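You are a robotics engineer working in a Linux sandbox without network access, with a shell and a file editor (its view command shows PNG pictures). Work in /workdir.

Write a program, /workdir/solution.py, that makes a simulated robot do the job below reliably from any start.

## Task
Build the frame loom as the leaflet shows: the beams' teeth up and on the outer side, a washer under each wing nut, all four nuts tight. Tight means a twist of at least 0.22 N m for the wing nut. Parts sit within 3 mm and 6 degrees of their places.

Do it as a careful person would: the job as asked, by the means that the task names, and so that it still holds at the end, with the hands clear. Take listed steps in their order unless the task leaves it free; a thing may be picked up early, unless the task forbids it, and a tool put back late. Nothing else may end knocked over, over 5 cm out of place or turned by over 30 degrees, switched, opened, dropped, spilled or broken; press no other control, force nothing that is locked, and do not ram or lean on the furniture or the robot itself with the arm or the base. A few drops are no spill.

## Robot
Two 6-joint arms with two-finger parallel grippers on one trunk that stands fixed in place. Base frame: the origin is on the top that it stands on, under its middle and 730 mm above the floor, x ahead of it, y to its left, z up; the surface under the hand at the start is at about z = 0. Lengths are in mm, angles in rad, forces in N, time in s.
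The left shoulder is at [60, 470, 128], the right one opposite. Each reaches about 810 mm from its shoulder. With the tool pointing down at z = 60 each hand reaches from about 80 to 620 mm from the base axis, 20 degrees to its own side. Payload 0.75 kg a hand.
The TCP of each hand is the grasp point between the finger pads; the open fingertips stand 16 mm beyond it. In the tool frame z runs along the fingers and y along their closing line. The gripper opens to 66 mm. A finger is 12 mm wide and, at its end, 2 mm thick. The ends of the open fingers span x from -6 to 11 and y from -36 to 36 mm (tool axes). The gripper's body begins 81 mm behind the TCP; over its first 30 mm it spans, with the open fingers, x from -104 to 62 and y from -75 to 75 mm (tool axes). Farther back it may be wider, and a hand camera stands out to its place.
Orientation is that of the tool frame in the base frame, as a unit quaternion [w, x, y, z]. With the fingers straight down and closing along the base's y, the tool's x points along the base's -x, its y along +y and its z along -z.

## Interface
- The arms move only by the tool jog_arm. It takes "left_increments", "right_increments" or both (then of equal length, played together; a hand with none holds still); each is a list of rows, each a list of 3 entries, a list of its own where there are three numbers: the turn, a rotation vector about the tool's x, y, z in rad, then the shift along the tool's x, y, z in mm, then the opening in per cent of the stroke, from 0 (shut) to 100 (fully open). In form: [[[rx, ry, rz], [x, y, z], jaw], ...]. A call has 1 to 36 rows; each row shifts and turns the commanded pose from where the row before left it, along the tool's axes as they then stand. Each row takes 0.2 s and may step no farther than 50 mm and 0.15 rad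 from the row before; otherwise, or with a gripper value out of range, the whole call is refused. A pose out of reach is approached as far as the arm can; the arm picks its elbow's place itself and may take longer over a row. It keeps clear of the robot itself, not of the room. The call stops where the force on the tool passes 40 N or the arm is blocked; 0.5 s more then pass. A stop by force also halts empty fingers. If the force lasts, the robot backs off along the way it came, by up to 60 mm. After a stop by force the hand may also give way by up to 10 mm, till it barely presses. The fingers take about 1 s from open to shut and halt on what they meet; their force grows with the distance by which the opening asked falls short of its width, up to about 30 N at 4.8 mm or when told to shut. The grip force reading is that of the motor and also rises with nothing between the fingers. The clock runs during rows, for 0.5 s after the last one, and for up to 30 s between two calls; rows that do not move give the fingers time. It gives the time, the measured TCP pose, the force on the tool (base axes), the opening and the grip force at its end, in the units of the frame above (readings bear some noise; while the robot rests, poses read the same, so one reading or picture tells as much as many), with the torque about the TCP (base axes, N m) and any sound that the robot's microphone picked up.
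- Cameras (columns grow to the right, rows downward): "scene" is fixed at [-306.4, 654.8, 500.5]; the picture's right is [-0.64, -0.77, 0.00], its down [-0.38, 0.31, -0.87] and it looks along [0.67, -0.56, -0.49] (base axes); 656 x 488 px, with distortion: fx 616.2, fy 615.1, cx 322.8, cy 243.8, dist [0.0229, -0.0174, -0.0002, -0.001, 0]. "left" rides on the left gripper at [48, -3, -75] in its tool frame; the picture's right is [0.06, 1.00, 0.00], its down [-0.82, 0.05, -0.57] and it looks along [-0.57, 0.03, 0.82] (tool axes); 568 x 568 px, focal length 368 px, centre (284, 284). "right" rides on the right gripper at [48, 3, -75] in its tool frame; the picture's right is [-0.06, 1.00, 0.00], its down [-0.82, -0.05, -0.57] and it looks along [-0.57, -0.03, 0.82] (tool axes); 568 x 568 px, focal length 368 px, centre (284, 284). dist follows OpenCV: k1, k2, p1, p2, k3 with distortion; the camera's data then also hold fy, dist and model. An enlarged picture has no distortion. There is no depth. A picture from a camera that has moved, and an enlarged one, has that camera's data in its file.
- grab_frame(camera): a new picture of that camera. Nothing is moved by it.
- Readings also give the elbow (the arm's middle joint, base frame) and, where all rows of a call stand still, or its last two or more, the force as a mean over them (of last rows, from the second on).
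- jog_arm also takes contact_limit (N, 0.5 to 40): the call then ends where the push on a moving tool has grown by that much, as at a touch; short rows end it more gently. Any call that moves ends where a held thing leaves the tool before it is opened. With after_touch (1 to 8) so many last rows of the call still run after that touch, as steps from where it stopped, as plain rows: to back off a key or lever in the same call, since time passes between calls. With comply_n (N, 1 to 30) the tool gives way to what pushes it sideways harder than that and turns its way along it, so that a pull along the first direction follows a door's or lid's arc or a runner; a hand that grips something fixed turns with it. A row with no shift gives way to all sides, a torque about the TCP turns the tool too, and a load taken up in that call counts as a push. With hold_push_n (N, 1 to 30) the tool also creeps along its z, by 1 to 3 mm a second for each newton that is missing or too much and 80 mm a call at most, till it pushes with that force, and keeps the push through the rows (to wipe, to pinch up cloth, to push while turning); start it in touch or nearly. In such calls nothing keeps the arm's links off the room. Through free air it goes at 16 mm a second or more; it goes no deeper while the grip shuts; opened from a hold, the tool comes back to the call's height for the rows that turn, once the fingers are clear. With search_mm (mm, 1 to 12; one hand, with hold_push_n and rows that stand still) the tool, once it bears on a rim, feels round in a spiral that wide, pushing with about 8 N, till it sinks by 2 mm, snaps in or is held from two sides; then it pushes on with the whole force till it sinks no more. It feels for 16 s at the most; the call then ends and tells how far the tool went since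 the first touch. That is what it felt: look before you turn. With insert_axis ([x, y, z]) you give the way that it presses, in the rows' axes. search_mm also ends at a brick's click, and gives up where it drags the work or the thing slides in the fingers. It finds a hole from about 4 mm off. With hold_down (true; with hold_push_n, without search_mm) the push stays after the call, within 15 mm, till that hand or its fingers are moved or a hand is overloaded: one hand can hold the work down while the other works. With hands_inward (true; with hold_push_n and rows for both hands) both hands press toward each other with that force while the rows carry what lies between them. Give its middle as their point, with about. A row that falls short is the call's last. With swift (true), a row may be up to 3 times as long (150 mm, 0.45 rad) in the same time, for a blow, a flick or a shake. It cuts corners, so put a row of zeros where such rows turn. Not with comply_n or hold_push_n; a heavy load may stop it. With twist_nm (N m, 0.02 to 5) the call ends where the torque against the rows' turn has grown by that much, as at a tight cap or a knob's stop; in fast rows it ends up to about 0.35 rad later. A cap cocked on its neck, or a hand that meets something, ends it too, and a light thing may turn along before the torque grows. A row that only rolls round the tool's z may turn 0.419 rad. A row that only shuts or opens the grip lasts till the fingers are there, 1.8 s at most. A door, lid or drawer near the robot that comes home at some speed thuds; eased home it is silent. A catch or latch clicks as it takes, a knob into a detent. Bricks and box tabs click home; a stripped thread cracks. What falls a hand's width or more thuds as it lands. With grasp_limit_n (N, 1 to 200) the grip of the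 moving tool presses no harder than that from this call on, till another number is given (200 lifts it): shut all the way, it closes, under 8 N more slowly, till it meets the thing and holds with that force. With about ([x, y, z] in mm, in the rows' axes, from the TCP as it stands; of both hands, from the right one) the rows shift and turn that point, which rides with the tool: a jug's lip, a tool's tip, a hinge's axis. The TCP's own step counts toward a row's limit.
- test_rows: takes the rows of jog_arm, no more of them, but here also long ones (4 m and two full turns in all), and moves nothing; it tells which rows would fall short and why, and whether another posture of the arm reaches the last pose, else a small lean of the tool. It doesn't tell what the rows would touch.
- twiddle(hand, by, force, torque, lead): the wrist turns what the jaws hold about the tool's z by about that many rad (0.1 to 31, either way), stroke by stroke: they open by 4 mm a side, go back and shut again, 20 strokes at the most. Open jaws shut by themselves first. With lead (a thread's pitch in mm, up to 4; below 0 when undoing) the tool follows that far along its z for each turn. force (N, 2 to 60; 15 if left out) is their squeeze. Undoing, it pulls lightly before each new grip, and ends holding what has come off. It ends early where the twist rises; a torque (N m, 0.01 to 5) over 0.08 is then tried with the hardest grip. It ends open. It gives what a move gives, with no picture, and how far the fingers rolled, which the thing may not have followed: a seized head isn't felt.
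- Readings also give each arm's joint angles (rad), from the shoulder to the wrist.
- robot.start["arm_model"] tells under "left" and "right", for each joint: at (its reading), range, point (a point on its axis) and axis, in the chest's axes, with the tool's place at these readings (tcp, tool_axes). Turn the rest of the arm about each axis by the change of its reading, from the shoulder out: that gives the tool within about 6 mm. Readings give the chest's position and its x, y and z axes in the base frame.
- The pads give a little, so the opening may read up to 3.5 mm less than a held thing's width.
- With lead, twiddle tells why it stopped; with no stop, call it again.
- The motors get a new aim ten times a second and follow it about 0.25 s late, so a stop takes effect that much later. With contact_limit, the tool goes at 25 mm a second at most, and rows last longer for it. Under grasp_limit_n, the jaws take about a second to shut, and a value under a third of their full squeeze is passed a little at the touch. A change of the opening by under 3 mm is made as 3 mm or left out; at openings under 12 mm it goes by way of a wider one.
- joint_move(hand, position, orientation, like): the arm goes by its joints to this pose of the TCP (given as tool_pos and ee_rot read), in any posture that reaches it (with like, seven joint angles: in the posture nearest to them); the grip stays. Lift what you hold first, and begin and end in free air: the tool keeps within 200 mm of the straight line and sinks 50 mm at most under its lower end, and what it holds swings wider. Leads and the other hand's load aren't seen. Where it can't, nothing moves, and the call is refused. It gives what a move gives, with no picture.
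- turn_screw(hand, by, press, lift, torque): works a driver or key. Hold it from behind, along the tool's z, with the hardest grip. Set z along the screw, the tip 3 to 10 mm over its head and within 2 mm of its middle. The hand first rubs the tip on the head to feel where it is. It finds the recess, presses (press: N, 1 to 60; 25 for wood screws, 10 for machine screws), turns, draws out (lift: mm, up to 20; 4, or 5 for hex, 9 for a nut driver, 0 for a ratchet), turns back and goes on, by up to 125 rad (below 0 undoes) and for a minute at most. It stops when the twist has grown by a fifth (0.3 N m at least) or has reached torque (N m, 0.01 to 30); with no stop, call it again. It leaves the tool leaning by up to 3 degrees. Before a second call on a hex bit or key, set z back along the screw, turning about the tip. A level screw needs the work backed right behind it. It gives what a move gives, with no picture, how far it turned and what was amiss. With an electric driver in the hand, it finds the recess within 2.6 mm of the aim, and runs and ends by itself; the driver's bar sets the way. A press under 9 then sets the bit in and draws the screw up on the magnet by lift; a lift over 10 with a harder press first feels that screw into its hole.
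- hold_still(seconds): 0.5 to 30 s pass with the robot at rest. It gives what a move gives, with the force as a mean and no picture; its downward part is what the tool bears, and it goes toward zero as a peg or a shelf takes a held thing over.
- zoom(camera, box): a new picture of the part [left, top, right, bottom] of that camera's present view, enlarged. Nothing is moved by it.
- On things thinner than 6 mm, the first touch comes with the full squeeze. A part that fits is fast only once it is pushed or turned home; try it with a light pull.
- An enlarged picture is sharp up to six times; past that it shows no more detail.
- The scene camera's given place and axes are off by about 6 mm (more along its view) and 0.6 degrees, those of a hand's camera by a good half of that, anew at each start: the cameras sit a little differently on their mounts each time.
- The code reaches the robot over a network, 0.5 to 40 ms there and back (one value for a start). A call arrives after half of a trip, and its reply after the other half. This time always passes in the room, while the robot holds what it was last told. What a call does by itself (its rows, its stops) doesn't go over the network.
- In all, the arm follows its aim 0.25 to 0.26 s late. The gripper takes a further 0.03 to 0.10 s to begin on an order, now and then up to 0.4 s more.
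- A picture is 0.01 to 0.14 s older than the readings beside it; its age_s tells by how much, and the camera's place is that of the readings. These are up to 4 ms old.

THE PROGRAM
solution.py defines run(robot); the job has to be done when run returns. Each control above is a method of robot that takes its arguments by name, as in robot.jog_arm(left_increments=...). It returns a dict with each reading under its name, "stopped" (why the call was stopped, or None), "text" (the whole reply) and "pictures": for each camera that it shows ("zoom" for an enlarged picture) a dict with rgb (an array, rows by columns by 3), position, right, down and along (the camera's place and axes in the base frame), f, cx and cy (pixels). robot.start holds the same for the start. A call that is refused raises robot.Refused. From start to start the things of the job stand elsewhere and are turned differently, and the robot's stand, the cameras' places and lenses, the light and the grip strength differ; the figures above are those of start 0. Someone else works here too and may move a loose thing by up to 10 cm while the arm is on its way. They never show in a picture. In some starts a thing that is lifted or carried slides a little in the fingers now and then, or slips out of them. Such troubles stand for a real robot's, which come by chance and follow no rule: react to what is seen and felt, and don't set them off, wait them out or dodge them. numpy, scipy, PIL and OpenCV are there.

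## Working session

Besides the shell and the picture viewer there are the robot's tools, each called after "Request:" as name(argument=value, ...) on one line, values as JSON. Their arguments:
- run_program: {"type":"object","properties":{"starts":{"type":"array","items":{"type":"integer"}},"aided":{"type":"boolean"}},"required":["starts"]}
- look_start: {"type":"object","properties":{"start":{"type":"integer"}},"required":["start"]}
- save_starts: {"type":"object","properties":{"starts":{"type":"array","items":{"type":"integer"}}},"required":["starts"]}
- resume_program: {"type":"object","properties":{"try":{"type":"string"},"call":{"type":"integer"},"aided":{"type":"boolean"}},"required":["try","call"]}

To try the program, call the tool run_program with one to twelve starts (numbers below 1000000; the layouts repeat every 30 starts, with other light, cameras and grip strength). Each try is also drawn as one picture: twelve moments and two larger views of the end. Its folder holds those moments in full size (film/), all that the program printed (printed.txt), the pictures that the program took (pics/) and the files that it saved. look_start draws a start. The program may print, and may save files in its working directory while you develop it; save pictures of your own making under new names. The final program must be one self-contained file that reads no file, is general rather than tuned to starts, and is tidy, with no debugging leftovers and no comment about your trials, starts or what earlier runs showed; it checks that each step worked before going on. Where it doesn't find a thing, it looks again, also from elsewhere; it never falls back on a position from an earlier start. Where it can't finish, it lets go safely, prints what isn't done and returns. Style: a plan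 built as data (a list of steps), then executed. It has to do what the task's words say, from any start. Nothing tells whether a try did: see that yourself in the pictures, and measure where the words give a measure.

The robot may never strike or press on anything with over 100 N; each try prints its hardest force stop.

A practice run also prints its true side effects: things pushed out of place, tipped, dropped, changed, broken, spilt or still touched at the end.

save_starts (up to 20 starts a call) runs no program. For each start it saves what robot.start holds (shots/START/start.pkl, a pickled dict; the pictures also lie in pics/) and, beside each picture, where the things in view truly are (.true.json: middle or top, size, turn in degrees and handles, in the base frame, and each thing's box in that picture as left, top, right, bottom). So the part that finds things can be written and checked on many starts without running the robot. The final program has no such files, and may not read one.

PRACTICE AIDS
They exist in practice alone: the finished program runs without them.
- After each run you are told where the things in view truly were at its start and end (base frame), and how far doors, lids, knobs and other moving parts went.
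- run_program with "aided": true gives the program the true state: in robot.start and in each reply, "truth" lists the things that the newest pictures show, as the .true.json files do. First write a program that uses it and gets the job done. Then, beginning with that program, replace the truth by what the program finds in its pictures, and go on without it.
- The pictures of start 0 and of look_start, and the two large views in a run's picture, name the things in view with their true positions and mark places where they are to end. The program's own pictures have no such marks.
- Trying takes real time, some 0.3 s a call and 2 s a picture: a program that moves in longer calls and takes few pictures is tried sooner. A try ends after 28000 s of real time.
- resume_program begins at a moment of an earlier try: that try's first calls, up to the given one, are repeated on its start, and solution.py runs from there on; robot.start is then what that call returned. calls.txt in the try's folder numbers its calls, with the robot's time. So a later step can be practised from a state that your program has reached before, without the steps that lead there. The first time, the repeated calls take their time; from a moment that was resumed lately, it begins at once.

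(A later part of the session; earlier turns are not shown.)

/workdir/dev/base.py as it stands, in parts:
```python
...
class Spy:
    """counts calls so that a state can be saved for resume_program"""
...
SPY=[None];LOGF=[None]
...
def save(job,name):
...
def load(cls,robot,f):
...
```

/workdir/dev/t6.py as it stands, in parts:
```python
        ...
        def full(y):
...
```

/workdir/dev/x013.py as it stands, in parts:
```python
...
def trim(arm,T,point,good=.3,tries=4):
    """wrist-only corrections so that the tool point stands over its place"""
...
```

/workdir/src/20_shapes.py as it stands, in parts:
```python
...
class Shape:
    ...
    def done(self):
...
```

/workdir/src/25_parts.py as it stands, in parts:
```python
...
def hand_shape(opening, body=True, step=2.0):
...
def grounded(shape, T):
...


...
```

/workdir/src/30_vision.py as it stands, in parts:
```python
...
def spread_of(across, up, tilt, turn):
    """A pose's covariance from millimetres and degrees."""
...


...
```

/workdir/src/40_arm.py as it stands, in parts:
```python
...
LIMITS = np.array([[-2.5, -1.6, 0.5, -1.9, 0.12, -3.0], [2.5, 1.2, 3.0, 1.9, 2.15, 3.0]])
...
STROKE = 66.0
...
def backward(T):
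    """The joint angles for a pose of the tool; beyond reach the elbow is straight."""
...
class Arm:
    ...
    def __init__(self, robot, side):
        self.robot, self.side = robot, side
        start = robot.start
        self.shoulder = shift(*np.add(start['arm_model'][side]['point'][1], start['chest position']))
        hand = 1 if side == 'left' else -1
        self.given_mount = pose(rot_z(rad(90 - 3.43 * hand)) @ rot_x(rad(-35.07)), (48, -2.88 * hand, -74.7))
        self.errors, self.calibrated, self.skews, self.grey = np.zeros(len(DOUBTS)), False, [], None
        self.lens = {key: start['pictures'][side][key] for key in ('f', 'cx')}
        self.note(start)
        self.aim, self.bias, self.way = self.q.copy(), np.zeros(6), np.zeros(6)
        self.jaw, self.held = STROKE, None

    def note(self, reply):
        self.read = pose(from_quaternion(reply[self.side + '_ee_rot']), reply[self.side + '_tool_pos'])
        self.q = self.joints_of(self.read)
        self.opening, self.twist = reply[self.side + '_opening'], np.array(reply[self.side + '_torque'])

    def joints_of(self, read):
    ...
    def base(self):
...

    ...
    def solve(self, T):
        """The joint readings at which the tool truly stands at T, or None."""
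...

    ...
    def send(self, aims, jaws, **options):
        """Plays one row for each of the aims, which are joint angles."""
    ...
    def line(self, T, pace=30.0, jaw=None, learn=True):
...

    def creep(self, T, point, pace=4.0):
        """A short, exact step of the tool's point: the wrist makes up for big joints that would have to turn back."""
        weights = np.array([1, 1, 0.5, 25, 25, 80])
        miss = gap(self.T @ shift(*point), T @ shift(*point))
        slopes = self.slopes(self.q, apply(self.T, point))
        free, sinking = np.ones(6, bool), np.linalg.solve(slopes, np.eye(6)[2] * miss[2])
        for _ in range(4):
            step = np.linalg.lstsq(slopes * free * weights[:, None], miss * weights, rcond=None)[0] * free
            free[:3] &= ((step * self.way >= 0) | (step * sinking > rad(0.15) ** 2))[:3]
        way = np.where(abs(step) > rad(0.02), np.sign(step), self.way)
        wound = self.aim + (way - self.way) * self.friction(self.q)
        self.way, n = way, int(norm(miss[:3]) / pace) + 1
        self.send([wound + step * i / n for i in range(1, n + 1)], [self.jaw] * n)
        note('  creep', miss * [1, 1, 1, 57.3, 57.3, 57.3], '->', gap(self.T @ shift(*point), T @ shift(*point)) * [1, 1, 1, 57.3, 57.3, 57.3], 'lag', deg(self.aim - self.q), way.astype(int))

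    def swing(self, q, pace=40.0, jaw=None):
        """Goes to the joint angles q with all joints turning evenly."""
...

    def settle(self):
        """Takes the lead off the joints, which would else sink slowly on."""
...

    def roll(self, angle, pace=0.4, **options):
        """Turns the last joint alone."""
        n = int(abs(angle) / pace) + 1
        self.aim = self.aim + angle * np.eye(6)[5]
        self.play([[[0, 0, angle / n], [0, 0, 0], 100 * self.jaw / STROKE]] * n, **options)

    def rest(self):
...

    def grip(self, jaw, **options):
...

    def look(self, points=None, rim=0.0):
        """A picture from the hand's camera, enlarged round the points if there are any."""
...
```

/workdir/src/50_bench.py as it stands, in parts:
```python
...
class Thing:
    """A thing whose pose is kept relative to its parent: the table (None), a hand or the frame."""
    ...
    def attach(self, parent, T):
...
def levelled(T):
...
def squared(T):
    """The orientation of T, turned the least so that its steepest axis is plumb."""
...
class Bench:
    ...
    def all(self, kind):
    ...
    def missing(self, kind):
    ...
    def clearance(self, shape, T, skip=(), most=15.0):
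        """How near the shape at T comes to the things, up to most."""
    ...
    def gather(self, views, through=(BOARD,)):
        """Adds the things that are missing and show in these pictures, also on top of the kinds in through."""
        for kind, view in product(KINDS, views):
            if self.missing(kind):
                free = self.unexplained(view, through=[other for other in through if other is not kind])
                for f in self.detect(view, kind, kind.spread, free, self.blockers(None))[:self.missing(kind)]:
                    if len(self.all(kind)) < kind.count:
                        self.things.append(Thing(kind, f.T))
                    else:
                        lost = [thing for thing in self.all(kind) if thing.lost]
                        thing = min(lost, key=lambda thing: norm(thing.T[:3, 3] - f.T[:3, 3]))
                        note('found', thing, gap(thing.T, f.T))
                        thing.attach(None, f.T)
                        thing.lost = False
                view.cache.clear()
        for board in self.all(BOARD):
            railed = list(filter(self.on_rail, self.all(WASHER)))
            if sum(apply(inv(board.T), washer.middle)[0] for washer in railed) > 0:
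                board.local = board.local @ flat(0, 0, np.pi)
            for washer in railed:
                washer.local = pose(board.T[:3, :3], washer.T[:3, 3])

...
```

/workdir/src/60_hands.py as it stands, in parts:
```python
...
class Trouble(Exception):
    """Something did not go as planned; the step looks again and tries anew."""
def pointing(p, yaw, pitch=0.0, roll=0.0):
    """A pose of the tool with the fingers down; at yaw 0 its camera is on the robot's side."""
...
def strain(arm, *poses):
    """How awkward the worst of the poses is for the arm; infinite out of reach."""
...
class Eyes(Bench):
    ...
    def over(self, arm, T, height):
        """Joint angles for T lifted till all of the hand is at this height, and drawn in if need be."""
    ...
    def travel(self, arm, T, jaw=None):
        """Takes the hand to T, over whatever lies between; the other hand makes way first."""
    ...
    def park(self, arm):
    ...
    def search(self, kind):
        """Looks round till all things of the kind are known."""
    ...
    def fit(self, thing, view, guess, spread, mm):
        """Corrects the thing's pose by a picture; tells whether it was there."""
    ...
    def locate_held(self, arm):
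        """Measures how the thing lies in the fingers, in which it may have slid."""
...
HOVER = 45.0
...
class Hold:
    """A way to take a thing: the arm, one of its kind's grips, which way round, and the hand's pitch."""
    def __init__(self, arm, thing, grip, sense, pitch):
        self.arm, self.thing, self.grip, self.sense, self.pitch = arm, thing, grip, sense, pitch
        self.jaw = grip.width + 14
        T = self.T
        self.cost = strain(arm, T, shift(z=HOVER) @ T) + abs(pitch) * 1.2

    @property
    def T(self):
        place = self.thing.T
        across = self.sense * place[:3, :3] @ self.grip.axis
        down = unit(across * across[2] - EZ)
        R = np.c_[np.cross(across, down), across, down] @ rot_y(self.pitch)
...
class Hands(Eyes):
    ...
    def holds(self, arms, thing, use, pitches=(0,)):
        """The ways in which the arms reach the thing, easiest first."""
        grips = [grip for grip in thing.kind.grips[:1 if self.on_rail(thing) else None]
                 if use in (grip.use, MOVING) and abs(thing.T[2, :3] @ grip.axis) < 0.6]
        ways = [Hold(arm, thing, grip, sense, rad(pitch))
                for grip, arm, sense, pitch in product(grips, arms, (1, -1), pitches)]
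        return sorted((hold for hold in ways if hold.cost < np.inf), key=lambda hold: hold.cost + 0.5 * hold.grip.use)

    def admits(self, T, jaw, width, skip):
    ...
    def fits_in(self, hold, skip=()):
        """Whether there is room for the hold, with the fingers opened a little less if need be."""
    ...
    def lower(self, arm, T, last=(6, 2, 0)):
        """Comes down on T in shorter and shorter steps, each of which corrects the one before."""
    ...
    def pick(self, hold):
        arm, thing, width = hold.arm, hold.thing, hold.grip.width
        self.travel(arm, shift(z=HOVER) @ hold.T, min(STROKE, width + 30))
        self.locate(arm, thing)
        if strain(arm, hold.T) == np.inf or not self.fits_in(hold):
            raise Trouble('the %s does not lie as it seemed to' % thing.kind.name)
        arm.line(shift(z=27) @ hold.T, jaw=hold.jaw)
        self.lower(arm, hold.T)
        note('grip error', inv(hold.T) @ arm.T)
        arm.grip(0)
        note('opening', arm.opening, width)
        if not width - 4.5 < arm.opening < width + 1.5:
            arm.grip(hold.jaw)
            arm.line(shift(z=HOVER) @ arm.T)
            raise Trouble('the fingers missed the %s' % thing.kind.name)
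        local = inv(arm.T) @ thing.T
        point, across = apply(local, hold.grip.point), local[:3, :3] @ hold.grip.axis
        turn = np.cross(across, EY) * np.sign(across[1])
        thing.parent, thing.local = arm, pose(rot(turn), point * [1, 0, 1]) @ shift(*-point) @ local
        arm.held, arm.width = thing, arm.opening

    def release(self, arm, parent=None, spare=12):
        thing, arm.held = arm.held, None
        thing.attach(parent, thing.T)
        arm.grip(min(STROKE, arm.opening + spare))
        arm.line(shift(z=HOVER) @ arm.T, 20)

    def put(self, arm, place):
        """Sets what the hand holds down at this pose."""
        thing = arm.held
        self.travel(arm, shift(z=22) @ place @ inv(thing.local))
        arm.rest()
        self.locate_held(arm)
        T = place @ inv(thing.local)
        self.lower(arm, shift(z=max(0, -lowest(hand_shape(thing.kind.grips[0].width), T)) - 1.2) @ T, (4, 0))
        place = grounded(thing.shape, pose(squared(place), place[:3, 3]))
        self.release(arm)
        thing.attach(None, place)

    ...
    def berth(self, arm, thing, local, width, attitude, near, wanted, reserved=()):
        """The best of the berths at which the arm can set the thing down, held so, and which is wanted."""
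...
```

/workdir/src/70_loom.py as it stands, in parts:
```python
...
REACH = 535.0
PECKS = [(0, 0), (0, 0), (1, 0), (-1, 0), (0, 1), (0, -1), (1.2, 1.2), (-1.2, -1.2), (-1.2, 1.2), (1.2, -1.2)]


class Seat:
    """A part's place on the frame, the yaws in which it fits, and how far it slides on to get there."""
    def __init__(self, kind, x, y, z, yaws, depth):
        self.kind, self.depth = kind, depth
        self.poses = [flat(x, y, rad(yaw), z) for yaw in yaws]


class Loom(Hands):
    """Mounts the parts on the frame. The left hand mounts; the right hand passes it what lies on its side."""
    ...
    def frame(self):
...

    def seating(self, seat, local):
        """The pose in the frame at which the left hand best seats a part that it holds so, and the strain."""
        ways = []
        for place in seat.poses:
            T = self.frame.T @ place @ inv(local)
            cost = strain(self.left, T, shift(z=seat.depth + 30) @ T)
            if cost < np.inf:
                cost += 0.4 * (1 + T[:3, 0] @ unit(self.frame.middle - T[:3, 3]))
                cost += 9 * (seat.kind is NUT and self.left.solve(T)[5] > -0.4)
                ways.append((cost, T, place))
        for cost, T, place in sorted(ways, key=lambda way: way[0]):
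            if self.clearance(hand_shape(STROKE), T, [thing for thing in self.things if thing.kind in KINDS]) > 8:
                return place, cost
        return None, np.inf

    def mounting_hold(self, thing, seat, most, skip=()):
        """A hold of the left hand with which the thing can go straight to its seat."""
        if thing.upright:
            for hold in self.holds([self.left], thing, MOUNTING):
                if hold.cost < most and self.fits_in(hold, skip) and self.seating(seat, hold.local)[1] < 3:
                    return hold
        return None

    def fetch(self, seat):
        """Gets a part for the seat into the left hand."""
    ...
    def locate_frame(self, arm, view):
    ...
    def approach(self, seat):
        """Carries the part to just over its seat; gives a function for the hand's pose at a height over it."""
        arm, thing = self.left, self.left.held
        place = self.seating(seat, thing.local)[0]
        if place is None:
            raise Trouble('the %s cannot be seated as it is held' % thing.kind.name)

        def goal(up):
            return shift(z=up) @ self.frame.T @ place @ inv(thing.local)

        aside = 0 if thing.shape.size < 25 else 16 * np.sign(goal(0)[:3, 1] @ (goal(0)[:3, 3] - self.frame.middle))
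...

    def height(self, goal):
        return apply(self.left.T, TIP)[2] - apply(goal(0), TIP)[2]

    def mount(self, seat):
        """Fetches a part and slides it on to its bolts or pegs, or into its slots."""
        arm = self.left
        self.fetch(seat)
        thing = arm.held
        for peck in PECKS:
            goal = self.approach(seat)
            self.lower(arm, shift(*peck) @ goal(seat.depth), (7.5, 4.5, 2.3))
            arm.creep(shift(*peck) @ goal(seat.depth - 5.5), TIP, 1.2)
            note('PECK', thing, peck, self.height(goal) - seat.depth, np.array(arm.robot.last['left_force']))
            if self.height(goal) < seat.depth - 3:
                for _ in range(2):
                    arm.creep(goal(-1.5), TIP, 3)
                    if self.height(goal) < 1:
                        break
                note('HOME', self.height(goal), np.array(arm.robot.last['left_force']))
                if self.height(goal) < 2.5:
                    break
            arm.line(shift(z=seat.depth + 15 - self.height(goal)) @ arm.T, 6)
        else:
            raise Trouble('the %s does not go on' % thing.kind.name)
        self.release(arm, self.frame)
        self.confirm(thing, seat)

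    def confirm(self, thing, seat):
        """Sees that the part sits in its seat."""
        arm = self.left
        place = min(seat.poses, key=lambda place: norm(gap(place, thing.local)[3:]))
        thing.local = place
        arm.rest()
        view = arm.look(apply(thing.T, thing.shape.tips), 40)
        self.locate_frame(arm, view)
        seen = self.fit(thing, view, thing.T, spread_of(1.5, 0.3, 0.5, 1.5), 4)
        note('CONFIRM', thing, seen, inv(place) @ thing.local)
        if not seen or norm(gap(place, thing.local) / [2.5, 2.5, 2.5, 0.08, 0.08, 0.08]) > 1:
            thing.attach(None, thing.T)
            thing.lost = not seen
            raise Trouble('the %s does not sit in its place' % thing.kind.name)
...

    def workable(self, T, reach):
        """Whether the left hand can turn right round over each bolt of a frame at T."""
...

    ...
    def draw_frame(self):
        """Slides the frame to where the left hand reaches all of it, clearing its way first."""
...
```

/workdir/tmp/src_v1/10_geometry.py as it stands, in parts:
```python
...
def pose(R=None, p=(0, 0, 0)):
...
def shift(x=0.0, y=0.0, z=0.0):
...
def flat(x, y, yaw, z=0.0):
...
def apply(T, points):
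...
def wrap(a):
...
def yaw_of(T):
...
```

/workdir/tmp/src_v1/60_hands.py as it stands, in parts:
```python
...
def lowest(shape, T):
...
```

```bash
cd /workdir && python3 - <<'E'
p='src/40_arm.py';s=open(p).read()
s=s.replace('''        self.opening, self.twist = reply[self.side + '_opening'], np.array(reply[self.side + '_torque'])
''','''        self.opening, self.twist = reply[self.side + '_opening'], -self.read[:3, 2] @ reply[self.side + '_torque']
''')
s=s.replace('''                self.aim, self.bias, self.way = self.q.copy(), np.zeros(6), np.zeros(6)
                raise Stopped''','''                self.aim, self.way = self.q.copy(), np.zeros(6)
                raise Stopped''')
s=s.replace('''        self.send([wound + step * i / n for i in range(1, n + 1)], [self.jaw] * n)
''','''        self.send([wound + step * min(i, n) / n for i in range(1, n + 3)], [self.jaw] * (n + 2))
''')
s=s.replace('''    def roll(self, angle''','''    def trim(self, T):
        """Eases the hand toward T, but for its roll, where it works in one place for long."""
        q = self.solve(T)
        if q is not None and norm(apply(T, 16 * EZ) - apply(self.T, 16 * EZ)) > 1:
            self.send([self.aim + 0.6 * (q - self.q) * (np.arange(6) < 5)], [self.jaw])

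    def roll(self, angle''')
s=s.replace("self.jaw, self.held = STROKE, None","self.jaw, self.held, self.width = STROKE, None, 0.0")
open(p,'w').write(s)

p='src/60_hands.py';s=open(p).read()
s=s.replace('''        self.cost = strain(arm, T, shift(z=HOVER) @ T) + abs(pitch) * 1.2

''','''        self.cost = strain(arm, T, shift(z=HOVER) @ T) + abs(pitch) * 1.2

    @property
    def level(self):
        return abs(self.thing.T[2, :3] @ self.grip.axis) < (0.15 if self.grip.use == TURNING else 0.6)

''')
s=s.replace('''        return sorted((hold for hold in ways if hold.cost < np.inf), key=lambda hold: hold.cost + 0.5 * hold.grip.use)
''','''        ways = [hold for hold in ways if hold.level and hold.cost < np.inf]
        return sorted(ways, key=lambda hold: hold.cost + 0.5 * hold.grip.use)
''')
s=s.replace("if strain(arm, hold.T) == np.inf or not self.fits_in(hold):","if not hold.level or strain(arm, hold.T) == np.inf or not self.fits_in(hold):")
s=s.replace('''        thing.attach(parent, thing.T)
        arm.grip(min''','''        thing.attach(parent, thing.T)
        arm.settle()
        arm.grip(min''')
s+='''
    def empty(self, arm):
        """Lifts the hand clear after a mishap, and sets down what it may still hold."""
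        thing = arm.held
        arm.settle()
        if thing and (thing.kind is FRAME or abs(arm.opening - arm.width) > 5):
            thing.attach(None, grounded(thing.shape, thing.T))
            arm.held, thing.lost = None, True
        if not arm.held:
            arm.grip(np.clip(arm.opening + 12, 26, STROKE))
        arm.swing(self.over(arm, arm.T, min(lowest(hand_shape(STROKE), arm.T) + 40, 75)), 15)
        if arm.held:
            place = self.berth(arm, thing, thing.local, round(arm.width), squared(thing.T), thing.middle, lambda _: True)
            if place is None:
                raise Trouble('there is no room to set the %s down' % thing.kind.name)
            self.put(arm, place, blind=True)
'''
s=s.replace('''    def put(self, arm, place):
        """Sets what the hand holds down at this pose."""
        thing = arm.held
        self.travel(arm, shift(z=22) @ place @ inv(thing.local))
        arm.rest()
        self.locate_held(arm)
        T = place @ inv(thing.local)
''','''    def put(self, arm, place, blind=False):
        """Sets what the hand holds down at this pose; if blind, even where it cannot be made out in the fingers."""
        thing = arm.held
        self.travel(arm, shift(z=22) @ place @ inv(thing.local))
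        arm.rest()
        try:
            self.locate_held(arm)
        except Trouble:
            if not blind:
                raise
            thing.lost = True
        T = place @ inv(thing.local)
''')
s=s.replace("hand_shape(thing.kind.grips[0].width)","hand_shape(round(arm.width))")
open(p,'w').write(s)

p='src/50_bench.py';s=open(p).read()
s=s.replace('''                        note('found', thing, gap(thing.T, f.T))
                        thing.attach(None, f.T)
''','''                        note('found', thing, gap(thing.T, f.T))
                        if kind is FRAME:
                            f.T = levelled(f.T) @ flat(0, 0, np.pi * (f.T[:3, 0] @ thing.T[:3, 0] < 0))
                        thing.attach(None, f.T)
''')
open(p,'w').write(s)

p='src/70_loom.py';s=open(p).read()
s=s.replace('''PECKS = [(0, 0), (0, 0), (1, 0), (-1, 0), (0, 1), (0, -1), (1.2, 1.2), (-1.2, -1.2), (-1.2, 1.2), (1.2, -1.2)]
''','''PECKS = [(0, 0)] * 3 + [(1, 0), (-1, 0), (0, 1), (0, -1), (1.2, 1.2), (-1.2, -1.2), (-1.2, 1.2), (1.2, -1.2)]
TIGHT = 0.31
''')
s=s.replace('''        self.kind, self.depth = kind, depth
''','''        self.kind, self.depth, self.part = kind, depth, None
''')
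a=s.index("    def height(self, goal):");b=s.index("    def workable(")
s=s[:a]+'''    def height(self, goal):
        return apply(self.left.T, TIP)[2] - apply(goal(0), TIP)[2]

    def align(self, T):
        """Comes down to just over T, anew where the part has ended too far aside."""
        arm = self.left
        points = apply(arm.held.local, arm.held.shape.tips * [1, 1, 0])
        for _ in range(3):
            self.lower(arm, T, (7.5, 4.5, 2.3))
            aside = norm((apply(arm.T, points) - apply(T, points))[:, :2], axis=1).max()
            note('ALIGN', aside)
            if aside < 0.9:
                break
            arm.line(shift(z=21) @ T, 10)
        else:
            self.lower(arm, T, (7.5, 4.5, 2.3))

    def slide_on(self, seat, peck):
        """One try at sliding the part on, shifted by peck; tells whether it went on."""
        arm, goal = self.left, self.approach(seat)
        self.align(shift(*peck) @ goal(seat.depth))
        arm.creep(shift(*peck) @ goal(seat.depth - 5), TIP, 1.2)
        sunk = seat.depth - self.height(goal)
        note('PECK', arm.held, peck, sunk, np.array(arm.robot.last['left_force']))
        if seat.kind is NUT:
            if sunk > 1.2:
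                return True
        elif sunk > 2.8:
            for _ in range(2):
                arm.creep(goal(-1), TIP, 3)
                note('HOME', self.height(goal), np.array(arm.robot.last['left_force']))
                if self.height(goal) < 1.2:
                    return True
        arm.line(shift(z=seat.depth + 15 - self.height(goal)) @ arm.T, 6)
        return False

    def mount(self, seat):
        """Fetches a part and slides it on to its bolts or pegs, or into its slots. A nut gets its first half turn."""
        arm = self.left
        if not seat.part:
            if norm((self.frame.T @ seat.poses[0])[:2, 3] - arm.shoulder[:2, 3]) > REACH + 20:
                self.draw_frame()
            self.fetch(seat)
            if not any(self.slide_on(seat, peck) for peck in PECKS):
                raise Trouble('the %s does not go on' % seat.kind.name)
            if seat.kind is NUT:
                arm.roll(np.pi, 0.2)
            seat.part = arm.held
            self.release(arm, self.frame)
        self.confirm(seat)

    def confirm(self, seat):
        """Sees that the part sits in its seat; a nut may sit anywhere along its bolt."""
        arm, thing = self.left, seat.part
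        place = min(seat.poses, key=lambda place: norm(gap(place, thing.local)[3:]))
        if seat.kind is NUT:
            place = flat(*place[:2, 3], yaw_of(thing.local), thing.local[2, 3])
        thing.local = place
        if norm(apply(arm.T, TIP) - thing.middle) > 90:
            local = Hold(arm, Thing(seat.kind, np.eye(4)), seat.kind.grips[0], 1, 0).local
            self.travel(arm, shift(z=HOVER) @ self.frame.T @ self.seating(seat, local)[0] @ inv(local), 50)
        arm.rest()
        view = arm.look(apply(thing.T, thing.shape.tips), 40)
        self.locate_frame(arm, view)
        if seat.kind is NUT:
            view = arm.look(apply(thing.T, thing.shape.tips), 6)
            yaws = [Fit(thing.shape, thing.T @ flat(0, 0, rad(yaw), up), spread_of(1, 1.5, 2, 20), [view], 4)
                    for yaw in range(-90, 90, 30) for up in (0, -3)]
            place = flat(*place[:2, 3], 0) @ (inv(self.frame.T) @ max(yaws, key=lambda f: f.count * f.share).T)
            thing.local = place = flat(*seat.poses[0][:2, 3], yaw_of(place), np.clip(place[2, 3], BEAM_TOP + 1, BOLT_TOP - 1.5))
        seen = self.fit(thing, view, thing.T, spread_of(1.5, 0.3, 3 if seat.kind is NUT else 0.5, 1.5), 4)
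        note('CONFIRM', thing, seen, inv(place) @ thing.local, thing.local[2, 3])
        if not seen or norm(gap(place, thing.local) / [2.5, 2.5, 2.5, 0.1, 0.1, 0.1]) > 1:
            thing.attach(None, thing.T)
            thing.lost, seat.part = not seen, None
            raise Trouble('the %s does not sit in its place' % thing.kind.name)
        thing.local = place

    def wrench(self, end, idle):
        """Turns the nut on in small steps, up to the joint angle end; tells whether it got tight."""
        arm, twists, yaw = self.left, [0.0], yaw_of(self.frame.T)
        arm.settle()
        while arm.q[5] < end:
            arm.roll(rad(5))
            twists.append(arm.twist - idle)
            note('TWIST', deg(arm.q[5]), twists[-1], arm.opening)
            if min(twists[-2:]) > TIGHT - 0.03 and np.mean(twists[-2:]) > TIGHT:
                return True
            if twists[-1] > 0.15:
                self.locate_frame(arm, arm.look())
                if abs(wrap(yaw_of(self.frame.T) - yaw)) > rad(3):
                    if np.mean(twists[-2:]) < TIGHT - 0.05:
                        raise Trouble('the frame turns with the nut')
                    return True
        return False

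    def screw_down(self, seat):
        """Turns the nut by half turns, gripping its hub between the wings, till it is tight."""
        arm, nut = self.left, seat.part

        def goal():
            ways = [self.frame.T @ pointing((*nut.local[:2, 3], BOLT_TOP + 13), yaw_of(nut.local) + turn)
                    for turn in (0, np.pi)]
            return min(ways, key=lambda T: abs(backward(inv(arm.base) @ T)[5] + np.pi / 2))

        self.travel(arm, shift(z=28) @ goal(), 42)
        self.lower(arm, goal(), (4, 0))
        arm.settle()
        idle = [0.06]
        for _ in range(20):
            start = arm.aim[5]
            arm.grip(0)
            note('STROKE', apply(inv(self.frame.T) @ arm.T, 16 * EZ) - nut.local[:3, 3] * [1, 1, 0], deg(arm.q[5]), arm.opening, idle[-1])
            if not 9.5 < arm.opening < 15.5:
                raise Trouble('the fingers missed the wing nut on its bolt')
            try:
                arm.roll(min(np.pi, LIMITS[1, 5] - start), 0.2, twist_nm=0.15)
                idle.append(arm.twist)
            except Stopped:
                if self.wrench(min(start + np.pi, LIMITS[1, 5]), np.median(idle)):
                    break
            arm.grip(42)
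            arm.roll(max(-np.pi, LIMITS[0, 5] - arm.aim[5]))
            arm.trim(goal())
        else:
            raise Trouble('the wing nut does not get tight')
        arm.roll(arm.q[5] - arm.aim[5])
        arm.grip(30)
        arm.line(shift(z=HOVER) @ arm.T, 20)

    def tighten(self, seat):
        """Puts a nut on its bolt, if there is none, and screws it down tight."""
        self.mount(seat)
        self.screw_down(seat)
        nut = seat.part
        nut.local = flat(*nut.local[:2, 3], yaw_of(nut.local), seat.poses[0][2, 3])
        self.confirm(seat)
        if nut.local[2, 3] > seat.poses[0][2, 3] + 1.3:
            raise Trouble('the wing nut is not down on its washer')

'''+s[b:]
s+='''
    def recover(self):
        """Frees the hands and finds the frame again, so that a step can begin anew."""
        for arm in self.arms:
            if arm.held or lowest(hand_shape(STROKE), arm.T) < 70:
                self.empty(arm)
        if self.all(FRAME) and self.frame.lost:
            self.search(FRAME)
            if self.frame.lost:
                raise Trouble('the frame is not to be found')

    def retire(self):
        for arm in self.arms:
            self.park(arm)
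'''
open(p,'w').write(s)

open('src/80_plan.py','w').write('''

# ---------------------------------------------------------------- the plan

TRIES = 8


def plan(job):
    """The leaflet's steps, as (what is to be done, action, arguments)."""
    near, every = np.sign(job.frame.T[1, 0]), range(0, 360, 30)
    beams = [Seat(WARP_BEAM, 130 * end, 0, RAIL, [90 - 90 * end], BOLT_TOP - RAIL) for end in (near, -near)]
    washers = [Seat(WASHER, x, y, BEAM_TOP, every, BOLT_TOP - BEAM_TOP) for x, y in BOLTS]
    nuts = [Seat(NUT, x, y, BEAM_TOP + 1.6, every, BOLT_TOP - BEAM_TOP - 1.6) for x, y in BOLTS]
    stick = Seat(STICK, -60, 0, RAIL, [0, 180], PEG_TOP - RAIL)
    blocks = [Seat(BLOCK, 25, y, RAIL, [0, 180], PEG_TOP - RAIL) for y in (-85, 85)]
    bar = Seat(BAR, 25, 0, RAIL + 20, [0, 180], 16)
    return [('first warp beam', job.mount, beams[:1]),
            ('frame within reach', job.draw_frame, []),
            ('second warp beam', job.mount, beams[1:]),
            *[('washer %d' % (i + 1), job.mount, [seat]) for i, seat in enumerate(washers)],
            *[('wing nut %d' % (i + 1), job.tighten, [seat]) for i, seat in enumerate(nuts)],
            ('lease stick', job.mount, [stick]),
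            *[('heddle block %d' % (i + 1), job.mount, [seat]) for i, seat in enumerate(blocks)],
            ('heddle bar', job.mount, [bar])]


def attempt(job, name, action, arguments):
    """Does one step, setting things right and trying anew where it fails; tells whether it got done."""
    for tried in range(TRIES):
        try:
            if tried:
                job.recover()
            action(*arguments)
            return True
        except (Trouble, Stopped, job.robot.Refused) as trouble:
            print('%s: %s' % (name, trouble))
            note('TROUBLE', name, trouble)
    return False


def run(robot):
    job = Loom(robot)
    undone = ['finding the frame']
    if attempt(job, 'looking round', job.survey, []) and job.all(FRAME):
        steps = plan(job)
        while steps and attempt(job, *steps[0]):
            steps.pop(0)
        undone = [name for name, _, _ in steps]
    attempt(job, 'freeing the hands', job.recover, [])
    attempt(job, 'drawing back', job.retire, [])
    print('Not done: ' + ', '.join(undone) if undone else 'The loom is built.')
''')
E
cat > dev/full.py <<'E'
exec(open('/workdir/dev/base.py').read())
RESUME=None
def run(robot):
    robot=SPY[0]=Spy(robot)
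    if RESUME: job=load(Loom,robot,RESUME)
    else:
        job=Loom(robot);job.done=0;attempt(job,'survey',job.survey,[]);job.near=np.sign(job.frame.T[1,0]);save(job,'0')
        note('missing',[k.name for k in KINDS if job.missing(k)])
    steps=plan(job)
    for i,st in enumerate(steps):
        if i<job.done: continue
        note('STEP',st[0])
        if not attempt(job,*st): print('FAILED',st[0]);break
        job.done=i+1;save(job,str(i+1))
    attempt(job,'free',job.recover,[]);attempt(job,'retire',job.retire,[])
E
cp dev/full.py solution.py; python3 -c "exec(open('dev/full.py').read())"; grep -n "def save" -A8 dev/base.py | head -3
```

```text
48:def save(job,name):
49-    th=job.things;A=list(job.arms)
50-    ref=lambda x:None if x is None else ('arm',A.index(x)) if x in A else ('thing',th.index(x))
```

```bash
cd /workdir && python3 - <<'E'
p='src/70_loom.py';s=open(p).read()
a=s.index("    def confirm(self, seat):");b=s.index("    def wrench(")
s=s[:a]+'''    def confirm(self, seat):
        """Sees that the part sits in its seat; a nut may sit at any turn and height on its bolt."""
        arm, thing = self.left, seat.part
        place = thing.local = min(seat.poses, key=lambda place: norm(gap(place, thing.local)[3:]))
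        if norm(apply(arm.T, TIP) - thing.middle) > 90:
            local = Hold(arm, Thing(seat.kind, np.eye(4)), seat.kind.grips[0], 1, 0).local
            self.travel(arm, shift(z=HOVER) @ self.frame.T @ self.seating(seat, local) @ inv(local), 50)
        arm.rest()
        view = arm.look(apply(thing.T, thing.shape.tips), 40)
        self.locate_frame(arm, view)
        if seat.kind is NUT:
            view = arm.look(apply(thing.T, thing.shape.tips), 9)
            fits = [Fit(thing.shape, thing.T @ flat(0, 0, rad(yaw), up), spread_of(0.7, 2, 2, 20), [view], 4)
                    for yaw in range(0, 180, 30) for up in (0, 5)]
            found = inv(self.frame.T) @ max(fits, key=lambda f: f.count * f.share).T
            place = thing.local = flat(*place[:2, 3], yaw_of(found), min(found[2, 3], BOLT_TOP - 1.5))
        seen = self.fit(thing, view, thing.T, spread_of(1.5, 0.3, 3 if seat.kind is NUT else 0.5, 1.5), 4)
        note('CONFIRM', thing, seen, inv(place) @ thing.local, place[2, 3])
        if not seen or norm(gap(place, thing.local) / [2.5, 2.5, 2.5, 0.1, 0.1, 0.1]) > 1:
            thing.attach(None, thing.T)
            thing.lost, seat.part = not seen, None
            raise Trouble('the %s does not sit in its place' % thing.kind.name)
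        thing.local = place

'''+s[b:]
s=s.replace('''        nut = seat.part
        nut.local = flat(*nut.local[:2, 3], yaw_of(nut.local), seat.poses[0][2, 3])
        self.confirm(seat)
        if nut.local[2, 3] > seat.poses[0][2, 3] + 1.3:
''','''        self.confirm(seat)
        if seat.part.local[2, 3] > seat.poses[0][2, 3] + 1.3:
''')
# seating returns the place or raises
s=s.replace('''    def seating(self, seat, local):
        """The pose in the frame at which the left hand best seats a part that it holds so, and the strain."""
''','''    def seatings(self, seat, local):
        """The poses in the frame at which the left hand can seat a part that it holds so, easiest first."""
''')
s=s.replace('''        for cost, T, place in sorted(ways, key=lambda way: way[0]):
            if self.clearance(hand_shape(STROKE), T, [thing for thing in self.things if thing.kind in KINDS]) > 8:
                return place, cost
        return None, np.inf
''','''        parts = [thing for thing in self.things if thing.kind in KINDS]
        for cost, T, place in sorted(ways, key=lambda way: way[0]):
            if cost < 3.5 and self.clearance(hand_shape(STROKE), T, parts) > 8:
                yield place

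    def seating(self, seat, local):
        for place in self.seatings(seat, local):
            return place
        raise Trouble('the hand cannot reach the seat of the %s' % seat.kind.name)
''')
s=s.replace("self.fits_in(hold, skip) and self.seating(seat, hold.local)[1] < 3:","self.fits_in(hold, skip) and list(self.seatings(seat, hold.local)):")
s=s.replace('''        place = self.seating(seat, thing.local)[0]
        if place is None:
            raise Trouble('the %s cannot be seated as it is held' % thing.kind.name)
''','''        place = self.seating(seat, thing.local)
''')
s=s.replace("list(self.seatings(seat, hold.local))","any(True for _ in self.seatings(seat, hold.local))")
open(p,'w').write(s)
E
cat dev/fake.py
```

```text
exec(open('/workdir/dev/base.py').read())
def note(what,*a):
    if what in('MOVE','STAND','FRAME'): LOG.append(what[0]+':'+(a[0].kind.name.split()[-1]+a[1][0]+('%d/%d'%(a[2],a[3]) if what=='STAND' else '') if what!='FRAME' else '%d,%d,%d'%(*(a[2][:2,3]-a[0][:2,3]),deg(wrap(yaw_of(a[2])-yaw_of(a[0]))))))
    if what=='travel' and a[3]<10: LOG.append('room%.0f'%a[3])
LOG=[]
def layout(st):
    T=[]
    for c in('scene','left','right'):
        for t in json.load(open(f'/workdir/shots/{st}/pics/000_{c}.true.json'))['things']:
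            if not any(u['name']==t['name'] and norm(np.subtract(u['centre'],t['centre']))<3 for u in T): T.append(t)
    return T
class FArm(Arm):
    def play(s,rows,**o): s.q=s.aim.copy();s.opening=s.jaw if s.jaw else s.pending;CALLS[0]+=1
    @staticmethod
    def friction(q): return np.zeros(6)
CALLS=[0]
class Fake(Loom):
    def __init__(s,st,rng=None):
        class R: pass
        R.start=pickle.load(open(f'/workdir/shots/{st}/start.pkl','rb'));R.last={'left_force':[0]}
        Bench.__init__(s);s.robot=R;s.left,s.right=s.arms=FArm(R,'left'),FArm(R,'right')
        for t in layout(st):
            for k in KINDS:
                if t['name'].endswith(k.name):
                    rest=k.rests[1] if k is NUT else k.rests[0];z=16 if k is WASHER else 8 if k is NUT and t['centre'][2]>12 else 0
                    s.things.append(Thing(k,flat(*t['centre'][:2],rad(t['yaw']),z)@rest))
        F=s.frame;F.local=levelled(F.T);B=s.all(BOARD)[0];B.local=levelled(B.T)
        s.things.append(Thing(LEAFLET,flat(max(482,apply(F.T,F.shape.tips)[:,0].max()+6),F.T[1,3]+12,0)));s.gather([])
        for a in s.arms: a.swing(a.solve(station(a,*PARKED)),jaw=STROKE)
    def pick(s,h): h.arm.pending=h.grip.width;Loom.pick(s,h)
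    def locate(s,*a): pass
    def locate_held(s,*a): pass
    def locate_frame(s,*a): pass
    def fit(s,*a): return True
    def search(s,k): LOG.append('SEARCH')
FArm.look=lambda *a:None
if __name__=='__main__':
  for st in map(int,sys.argv[1:]):
    LOG.clear();CALLS[0]=0;j=Fake(st);t=time.time();s=np.sign(j.frame.T[1,0])
    try:
        j.mount(Seat(WARP_BEAM,130*s,0,RAIL,[0 if s>0 else 180],27));j.draw_frame();j.mount(Seat(WARP_BEAM,-130*s,0,RAIL,[180 if s>0 else 0],27))
        for b in BOLTS[:len(j.all(WASHER))]: j.mount(Seat(WASHER,*b,BEAM_TOP,range(0,360,30),12))
        for b in BOLTS[:len(j.all(NUT))]: j.mount(Seat(NUT,*b,BEAM_TOP+1.6,range(0,360,30),10.4))
        j.mount(Seat(STICK,-60,0,RAIL,[0,180],13.5))
        for y in(-85,85): j.mount(Seat(BLOCK,25,y,RAIL,[0,180],13.5))
        j.mount(Seat(BAR,25,0,38,[0,180],16))
    except (Trouble,Stopped) as e: LOG.append('TROUBLE '+str(e))
    print(st,'%.0fs'%(time.time()-t),CALLS[0],' '.join(LOG).replace('M:washerr','w'),flush=True)
```

Request:
run_program(starts=[1,11,24])

```text
start 1: the program ran to its end; ended at 1334 s after 952 calls; force stops 0; side effects: none; picture: runs/021_start1/film.png
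truly, at the start (base frame, mm): loom frame middle [372.0, 112.0, 23.0], turned -94.0 degrees; warp beam middle [399.0, 312.0, 12.0], turned -87.0 degrees; warp beam middle [502.0, 377.0, 12.0], turned 83.0 degrees; washer middle [344.0, -128.0, 17.0], turned 90.0 degrees; washer middle [388.0, -128.0, 17.0], turned 90.0 degrees; washer middle [432.0, -128.0, 17.0], turned 90.0 degrees; washer middle [476.0, -128.0, 17.0], turned 90.0 degrees; heddle block middle [202.0, -67.0, 20.0], turned 84.0 degrees; heddle block middle [199.0, 16.0, 20.0], turned -13.0 degrees; heddle bar middle [358.0, 476.0, 12.0], turned 66.0 degrees; lease stick middle [122.0, 204.0, 5.0], turned 164.0 degrees; wing nut middle [296.0, -125.0, 7.0], turned -48.0 degrees; wing nut middle [389.0, -75.0, 7.0], turned 178.0 degrees; wing nut middle [254.0, -219.0, 7.0], turned 10.0 degrees; parts board middle [410.0, -160.0, 8.0], turned -90.0 degrees; leaflet middle [635.0, 98.0, 133.0], turned -91.0 degrees
truly, at the end (base frame, mm): loom frame middle [334.0, 205.0, 23.0], turned -97.0 degrees; warp beam middle [350.0, 334.0, 31.0], turned 83.0 degrees; warp beam middle [317.0, 76.0, 32.0], turned -97.0 degrees; washer middle [267.0, 344.0, 37.0], turned -154.0 degrees; washer middle [435.0, 322.0, 37.0], turned 147.0 degrees; washer middle [234.0, 87.0, 37.0], turned -14.0 degrees; washer middle [401.0, 65.0, 37.0], turned 88.0 degrees; heddle block middle [199.0, 16.0, 20.0], turned -13.0 degrees; heddle bar middle [358.0, 476.0, 12.0], turned 66.0 degrees; lease stick middle [122.0, 204.0, 5.0], turned 164.0 degrees; wing nut middle [435.0, 323.0, 46.0], turned 51.0 degrees; wing nut middle [266.0, 345.0, 47.0], turned -37.0 degrees; wing nut middle [233.0, 87.0, 47.0], turned 22.0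 degrees; wing nut middle [211.0, -169.0, 7.0], turned 129.0 degrees; kit box left lid wing middle [259.0, -546.0, 2.0], turned to 0.0 degrees (shut 90.0, open 0.0); kit box lid flap middle [370.0, -458.0, 2.0], turned to 0.0 degrees (shut 90.0, open 0.0)
truly, parts that move: kit box lid flap turns from 90 (shut) to 0 (open) degrees: 0 at the start, 0 to 0 on the way, 0 at the end; kit box lid turns from 90 (shut) to 0 (open) degrees: 0 at the start, 0 to 0 on the way, 0 at the end; kit box left lid wing turns from 90 (shut) to 0 (open) degrees: 0 at the start, 0 to 0 on the way, 0 at the end
wing nut 3: the wing nut is not where it was
wing nut 4: the wing nut does not lie as it seemed to
wing nut 4: the fingers missed the wing nut
wing nut 4: the wing nut is not where it was
wing nut 4: the fingers missed the wing nut
wing nut 4: the wing nut is not where it was
wing nut 4: the wing nut does not lie as it seemed to
wing nut 4: the fingers missed the wing nut
wing nut 4: the fingers missed the wing nut
FAILED wing nut 4

start 11: the program ran to its end; ended at 548 s after 427 calls; force stops 0; side effects: none; picture: runs/021_start11/film.png
truly, at the start (base frame, mm): loom frame middle [383.0, 101.0, 23.0], turned -87.0 degrees; warp beam middle [310.0, 315.0, 12.0], turned -84.0 degrees; warp beam middle [379.0, 392.0, 12.0], turned -90.0 degrees; washer middle [347.0, -132.0, 17.0], turned 88.0 degrees; washer middle [391.0, -133.0, 17.0], turned 88.0 degrees; washer middle [435.0, -135.0, 17.0], turned 88.0 degrees; washer middle [479.0, -137.0, 17.0], turned 88.0 degrees; heddle block middle [161.0, -113.0, 20.0], turned -170.0 degrees; heddle block middle [659.0, -179.0, 20.0], turned 110.0 degrees; heddle bar middle [431.0, 453.0, 12.0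], turned 91.0 degrees; lease stick middle [137.0, 84.0, 5.0], turned 159.0 degrees; wing nut middle [491.0, -176.0, 15.0], turned 44.0 degrees; wing nut middle [292.0, -180.0, 7.0], turned -119.0 degrees; wing nut middle [496.0, -285.0, 7.0], turned 154.0 degrees; wing nut middle [377.0, -77.0, 7.0], turned -13.0 degrees; parts board middle [412.0, -166.0, 8.0], turned -92.0 degrees
truly, at the end (base frame, mm): loom frame middle [322.0, 188.0, 23.0], turned -99.0 degrees; warp beam middle [344.0, 316.0, 32.0], turned 81.0 degrees; warp beam middle [301.0, 60.0, 32.0], turned -100.0 degrees; washer middle [279.0, 292.0, 14.0], turned 46.0 degrees; washer middle [427.0, 302.0, 37.0], turned 30.0 degrees; washer middle [260.0, 330.0, 37.0], turned 43.0 degrees; washer middle [367.0, 96.0, 14.0], turned 40.0 degrees; heddle block middle [161.0, -113.0, 20.0], turned -170.0 degrees; heddle block middle [659.0, -179.0, 20.0], turned 110.0 degrees; heddle bar middle [431.0, 453.0, 12.0], turned 91.0 degrees; lease stick middle [137.0, 84.0, 5.0], turned 159.0 degrees; wing nut middle [490.0, -177.0, 15.0], turned 44.0 degrees; wing nut middle [292.0, -180.0, 7.0], turned -119.0 degrees; wing nut middle [496.0, -285.0, 7.0], turned 154.0 degrees; wing nut middle [377.0, -77.0, 7.0], turned -13.0 degrees; kit box left lid wing middle [260.0, -546.0, 2.0], turned to 0.0 degrees (shut 90.0, open 0.0)
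truly, parts that move: kit box lid flap turns from 90 (shut) to 0 (open) degrees: 0 at the start, 0 to 0 on the way, 0 at the end; kit box left lid wing turns from 90 (shut) to 0 (open) degrees: 0 at the start, 0 to 0 on the way, 0 at the end
washer 1: stopped in row 9 (left hand): the held thing left the tool; the commanded pose is now the measured one
washer 1: stopped in row 7 (left hand): the held thing left the tool; the commanded pose is now the measured one
washer 2: stopped in row 9 (left hand): the held thing left the tool; the commanded pose is now the measured one
washer 3: no washer can be taken
washer 3: no washer can be taken
washer 3: no washer can be taken
washer 3: no washer can be taken
washer 3: no washer can be taken
washer 3: no washer can be taken
washer 3: no washer can be taken
washer 3: no washer can be taken
FAILED washer 3

start 24: the program ran to its end; ended at 961 s after 691 calls; force stops 0; side effects: none; picture: runs/021_start24/film.png
truly, at the start (base frame, mm): loom frame middle [402.0, 106.0, 23.0], turned -86.0 degrees; warp beam middle [393.0, 320.0, 12.0], turned -90.0 degrees; warp beam middle [440.0, 374.0, 12.0], turned -94.0 degrees; washer middle [370.0, -122.0, 17.0], turned 87.0 degrees; washer middle [414.0, -125.0, 17.0], turned 87.0 degrees; washer middle [458.0, -127.0, 17.0], turned 87.0 degrees; washer middle [501.0, -129.0, 17.0], turned 87.0 degrees; heddle block middle [276.0, -264.0, 20.0], turned -52.0 degrees; heddle block middle [122.0, -116.0, 20.0], turned 84.0 degrees; heddle bar middle [406.0, 447.0, 12.0], turned -80.0 degrees; lease stick middle [184.0, 60.0, 5.0], turned -170.0 degrees; wing nut middle [381.0, -79.0, 7.0], turned -155.0 degrees; wing nut middle [202.0, -103.0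, 7.0], turned 112.0 degrees; wing nut middle [243.0, -125.0, 7.0], turned -95.0 degrees; wing nut middle [263.0, 16.0, 7.0], turned -78.0 degrees; parts board middle [434.0, -158.0, 8.0], turned -93.0 degrees
truly, at the end (base frame, mm): loom frame middle [338.0, 193.0, 23.0], turned -98.0 degrees; warp beam middle [357.0, 321.0, 31.0], turned 82.0 degrees; warp beam middle [320.0, 65.0, 32.0], turned -98.0 degrees; washer middle [273.0, 334.0, 37.0], turned 63.0 degrees; washer middle [440.0, 310.0, 37.0], turned -15.0 degrees; washer middle [236.0, 76.0, 37.0], turned -180.0 degrees; washer middle [403.0, 52.0, 37.0], turned -166.0 degrees; heddle block middle [276.0, -264.0, 20.0], turned -52.0 degrees; heddle block middle [122.0, -116.0, 20.0], turned 84.0 degrees; heddle bar middle [406.0, 447.0, 12.0], turned -80.0 degrees; lease stick middle [184.0, 60.0, 5.0], turned -170.0 degrees; wing nut middle [382.0, -79.0, 7.0], turned -154.0 degrees; wing nut middle [273.0, 334.0, 47.0], turned 146.0 degrees; wing nut middle [441.0, 309.0, 46.0], turned 80.0 degrees; wing nut middle [241.0, -53.0, 7.0], turned -120.0 degrees; kit box left lid wing middle [260.0, -546.0, 2.0], turned to 0.0 degrees (shut 90.0, open 0.0)
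truly, parts that move: kit box lid flap turns from 90 (shut) to 0 (open) degrees: 0 at the start, 0 to 0 on the way, 0 at the end; kit box right lid wing turns from 90 (shut) to 0 (open) degrees: 0 at the start, 0 to 0 on the way, 0 at the end; kit box left lid wing turns from 90 (shut) to 0 (open) degrees: 0 at the start, 0 to 0 on the way, 0 at the end
wing nut 1: the wing nut does not lie as it seemed to
wing nut 3: the fingers missed the wing nut
wing nut 3: the wing nut is not where it was
wing nut 3: no wing nut can be taken
wing nut 3: no wing nut can be taken
wing nut 3: no wing nut can be taken
wing nut 3: no wing nut can be taken
wing nut 3: no wing nut can be taken
wing nut 3: no wing nut can be taken
FAILED wing nut 3
```

```bash
cd /workdir; grep -h "PECK\|HOME\|ALIGN\|TROUBLE\|STEP\|CONFIRM" runs/021_start1/log.txt | cut -c1-110 | awk '{ if ($3=="ALIGN") printf "A%s ", $4; else print }' | head -90
```

```text
90 t140 STEP first warp beam
A1.44 A0.33 116 t180 PECK warp beam (0, 0) 3.87 [1.70 -0.40 0.10]
117 t182 HOME 0.11 [1.40 0.20 7.00]
122 t186 CONFIRM warp beam True (-0.4 0.8 -0.5|-0.0 -0.4 -0.3) 20.00
122 t186 STEP frame within reach
137 t204 STEP second warp beam
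A0.78 162 t235 PECK warp beam (0, 0) 5.30 [0.20 -1.40 -0.30]
163 t237 HOME 0.86 [-0.30 -0.30 5.80]
168 t241 CONFIRM warp beam True (-0.4 0.4 0.7|0.0 0.2 0.1) 20.00
168 t241 STEP washer 1
A0.43 210 t299 PECK washer (0, 0) 5.89 [-0.90 -0.40 0.90]
211 t301 HOME -0.22 [1.00 -0.70 7.50]
216 t304 CONFIRM washer True (0.2 -0.6 -0.1|0.1 0.1 -0.1) 36.00
216 t304 STEP washer 2
A0.44 258 t356 PECK washer (0, 0) 5.85 [0.70 -0.40 0.70]
259 t358 HOME -0.31 [0.50 -0.70 1.70]
264 t361 CONFIRM washer True (0.1 0.0 -0.1|0.0 0.0 -0.1) 36.00
264 t361 STEP washer 3
A0.10 306 t422 PECK washer (0, 0) 3.10 [1.20 0.40 3.30]
307 t424 HOME 3.38 [-0.70 2.20 8.70]
308 t425 HOME 0.28 [-0.50 2.60 11.70]
313 t430 CONFIRM washer True (-0.1 -0.4 -0.2|0.4 0.0 -0.1) 36.00
313 t430 STEP washer 4
A0.32 356 t495 PECK washer (0, 0) 1.79 [1.30 -1.30 9.60]
A0.94 A1.04 A1.85 383 t529 PECK washer (0, 0) 4.60 [1.30 -1.40 0.60]
384 t530 HOME -0.21 [-0.10 -0.10 3.80]
389 t534 CONFIRM washer True (0.1 -0.8 -0.2|0.3 0.1 -0.0) 36.00
389 t534 STEP wing nut 1
A1.15 A0.72 434 t590 PECK wing nut (0, 0) 2.52 [-3.60 1.90 16.00]
441 t598 CONFIRM wing nut True (-0.3 0.1 0.1|0.3 0.8 -0.0) 43.50
512 t731 CONFIRM wing nut True (-0.1 -0.1 0.0|-0.5 1.2 -0.1) 37.70
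512 t731 STEP wing nut 2
A0.75 555 t792 PECK wing nut (0, 0) 1.12 [-2.90 2.30 14.70]
A1.56 A0.63 571 t808 PECK wing nut (0, 0) 1.40 [-1.80 0.70 8.70]
578 t816 CONFIRM wing nut True (-0.1 0.1 0.1|-0.2 1.4 -0.0) 43.12
652 t945 CONFIRM wing nut True (0.1 -0.1 0.0|0.1 0.7 -0.0) 37.52
652 t945 STEP wing nut 3
658 t951 TROUBLE wing nut 3 the wing nut is not where it was
A1.02 A0.48 707 t1017 PECK wing nut (0, 0) 1.07 [-0.50 1.00 9.60]
A0.78 718 t1027 PECK wing nut (0, 0) 0.70 [-1.70 2.40 12.70]
A2.14 A0.85 734 t1044 PECK wing nut (0, 0) -0.53 [-1.10 3.30 14.60]
A0.83 745 t1054 PECK wing nut (1, 0) -1.20 [-1.30 1.70 14.60]
A1.07 A2.15 A0.81 766 t1076 PECK wing nut (-1, 0) 1.28 [-0.20 2.20 12.00]
773 t1083 CONFIRM wing nut True (-0.2 0.0 0.1|-0.1 0.9 -0.0) 43.50
843 t1214 CONFIRM wing nut True (0.1 -0.1 0.0|0.9 -0.7 -0.0) 37.87
843 t1214 STEP wing nut 4
867 t1243 TROUBLE wing nut 4 the wing nut does not lie as it seemed to
881 t1259 TROUBLE wing nut 4 the fingers missed the wing nut
889 t1265 TROUBLE wing nut 4 the wing nut is not where it was
903 t1280 TROUBLE wing nut 4 the fingers missed the wing nut
911 t1286 TROUBLE wing nut 4 the wing nut is not where it was
917 t1292 TROUBLE wing nut 4 the wing nut does not lie as it seemed to
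931 t1309 TROUBLE wing nut 4 the fingers missed the wing nut
948 t1329 TROUBLE wing nut 4 the fingers missed the wing nut
```

```bash
cd /workdir && for s in 1 24; do grep -h "TWIST\|STEP wing" runs/021_start$s/log.txt | awk '{ if ($3=="TWIST") printf "%d:%s ", $4,$5; else printf "\n" }'; done; echo; grep -h "STROKE" runs/021_start1/log.txt | head -14 | cut -c1-80
```

```text
12:0.18 18:0.26 22:0.35 27:0.40 
-68:0.19 -63:0.26 -58:0.27 -53:0.31 -48:0.42 
-80:0.16 -76:0.28 -70:0.25 -66:0.33 -61:0.42 

13:0.20 17:0.23 22:0.28 27:0.37 
-96:0.20 -91:0.25 -86:0.22 -82:0.33 -76:0.42 

448 t610 STROKE [-0.03 0.94 40.83] -32.91 12.70 0.06
453 t618 STROKE [-0.50 0.04 40.56] -32.87 12.70 0.10
458 t630 STROKE [-0.76 -1.20 40.28] -32.78 12.70 0.05
463 t639 STROKE [-0.63 -0.44 40.74] -32.72 12.70 0.06
467 t649 STROKE [0.60 -0.60 41.33] -32.72 12.70 0.08
472 t660 STROKE [-0.38 -1.28 41.66] -32.67 12.40 0.03
476 t670 STROKE [0.25 -0.59 41.93] -32.25 12.20 0.07
480 t681 STROKE [0.05 -0.50 41.93] -32.43 11.90 0.08
485 t692 STROKE [0.79 0.14 42.11] -32.38 12.20 0.06
489 t702 STROKE [-0.54 0.24 42.22] -32.71 11.90 0.08
493 t711 STROKE [0.42 -0.29 42.51] -32.59 12.20 0.04
497 t721 STROKE [-0.38 0.52 42.70] -32.38 11.90 0.05
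585 t828 STROKE [1.13 -0.54 42.11] -107.83 12.70 0.06
590 t837 STROKE [0.20 0.44 41.50] -107.64 12.70 0.03
```

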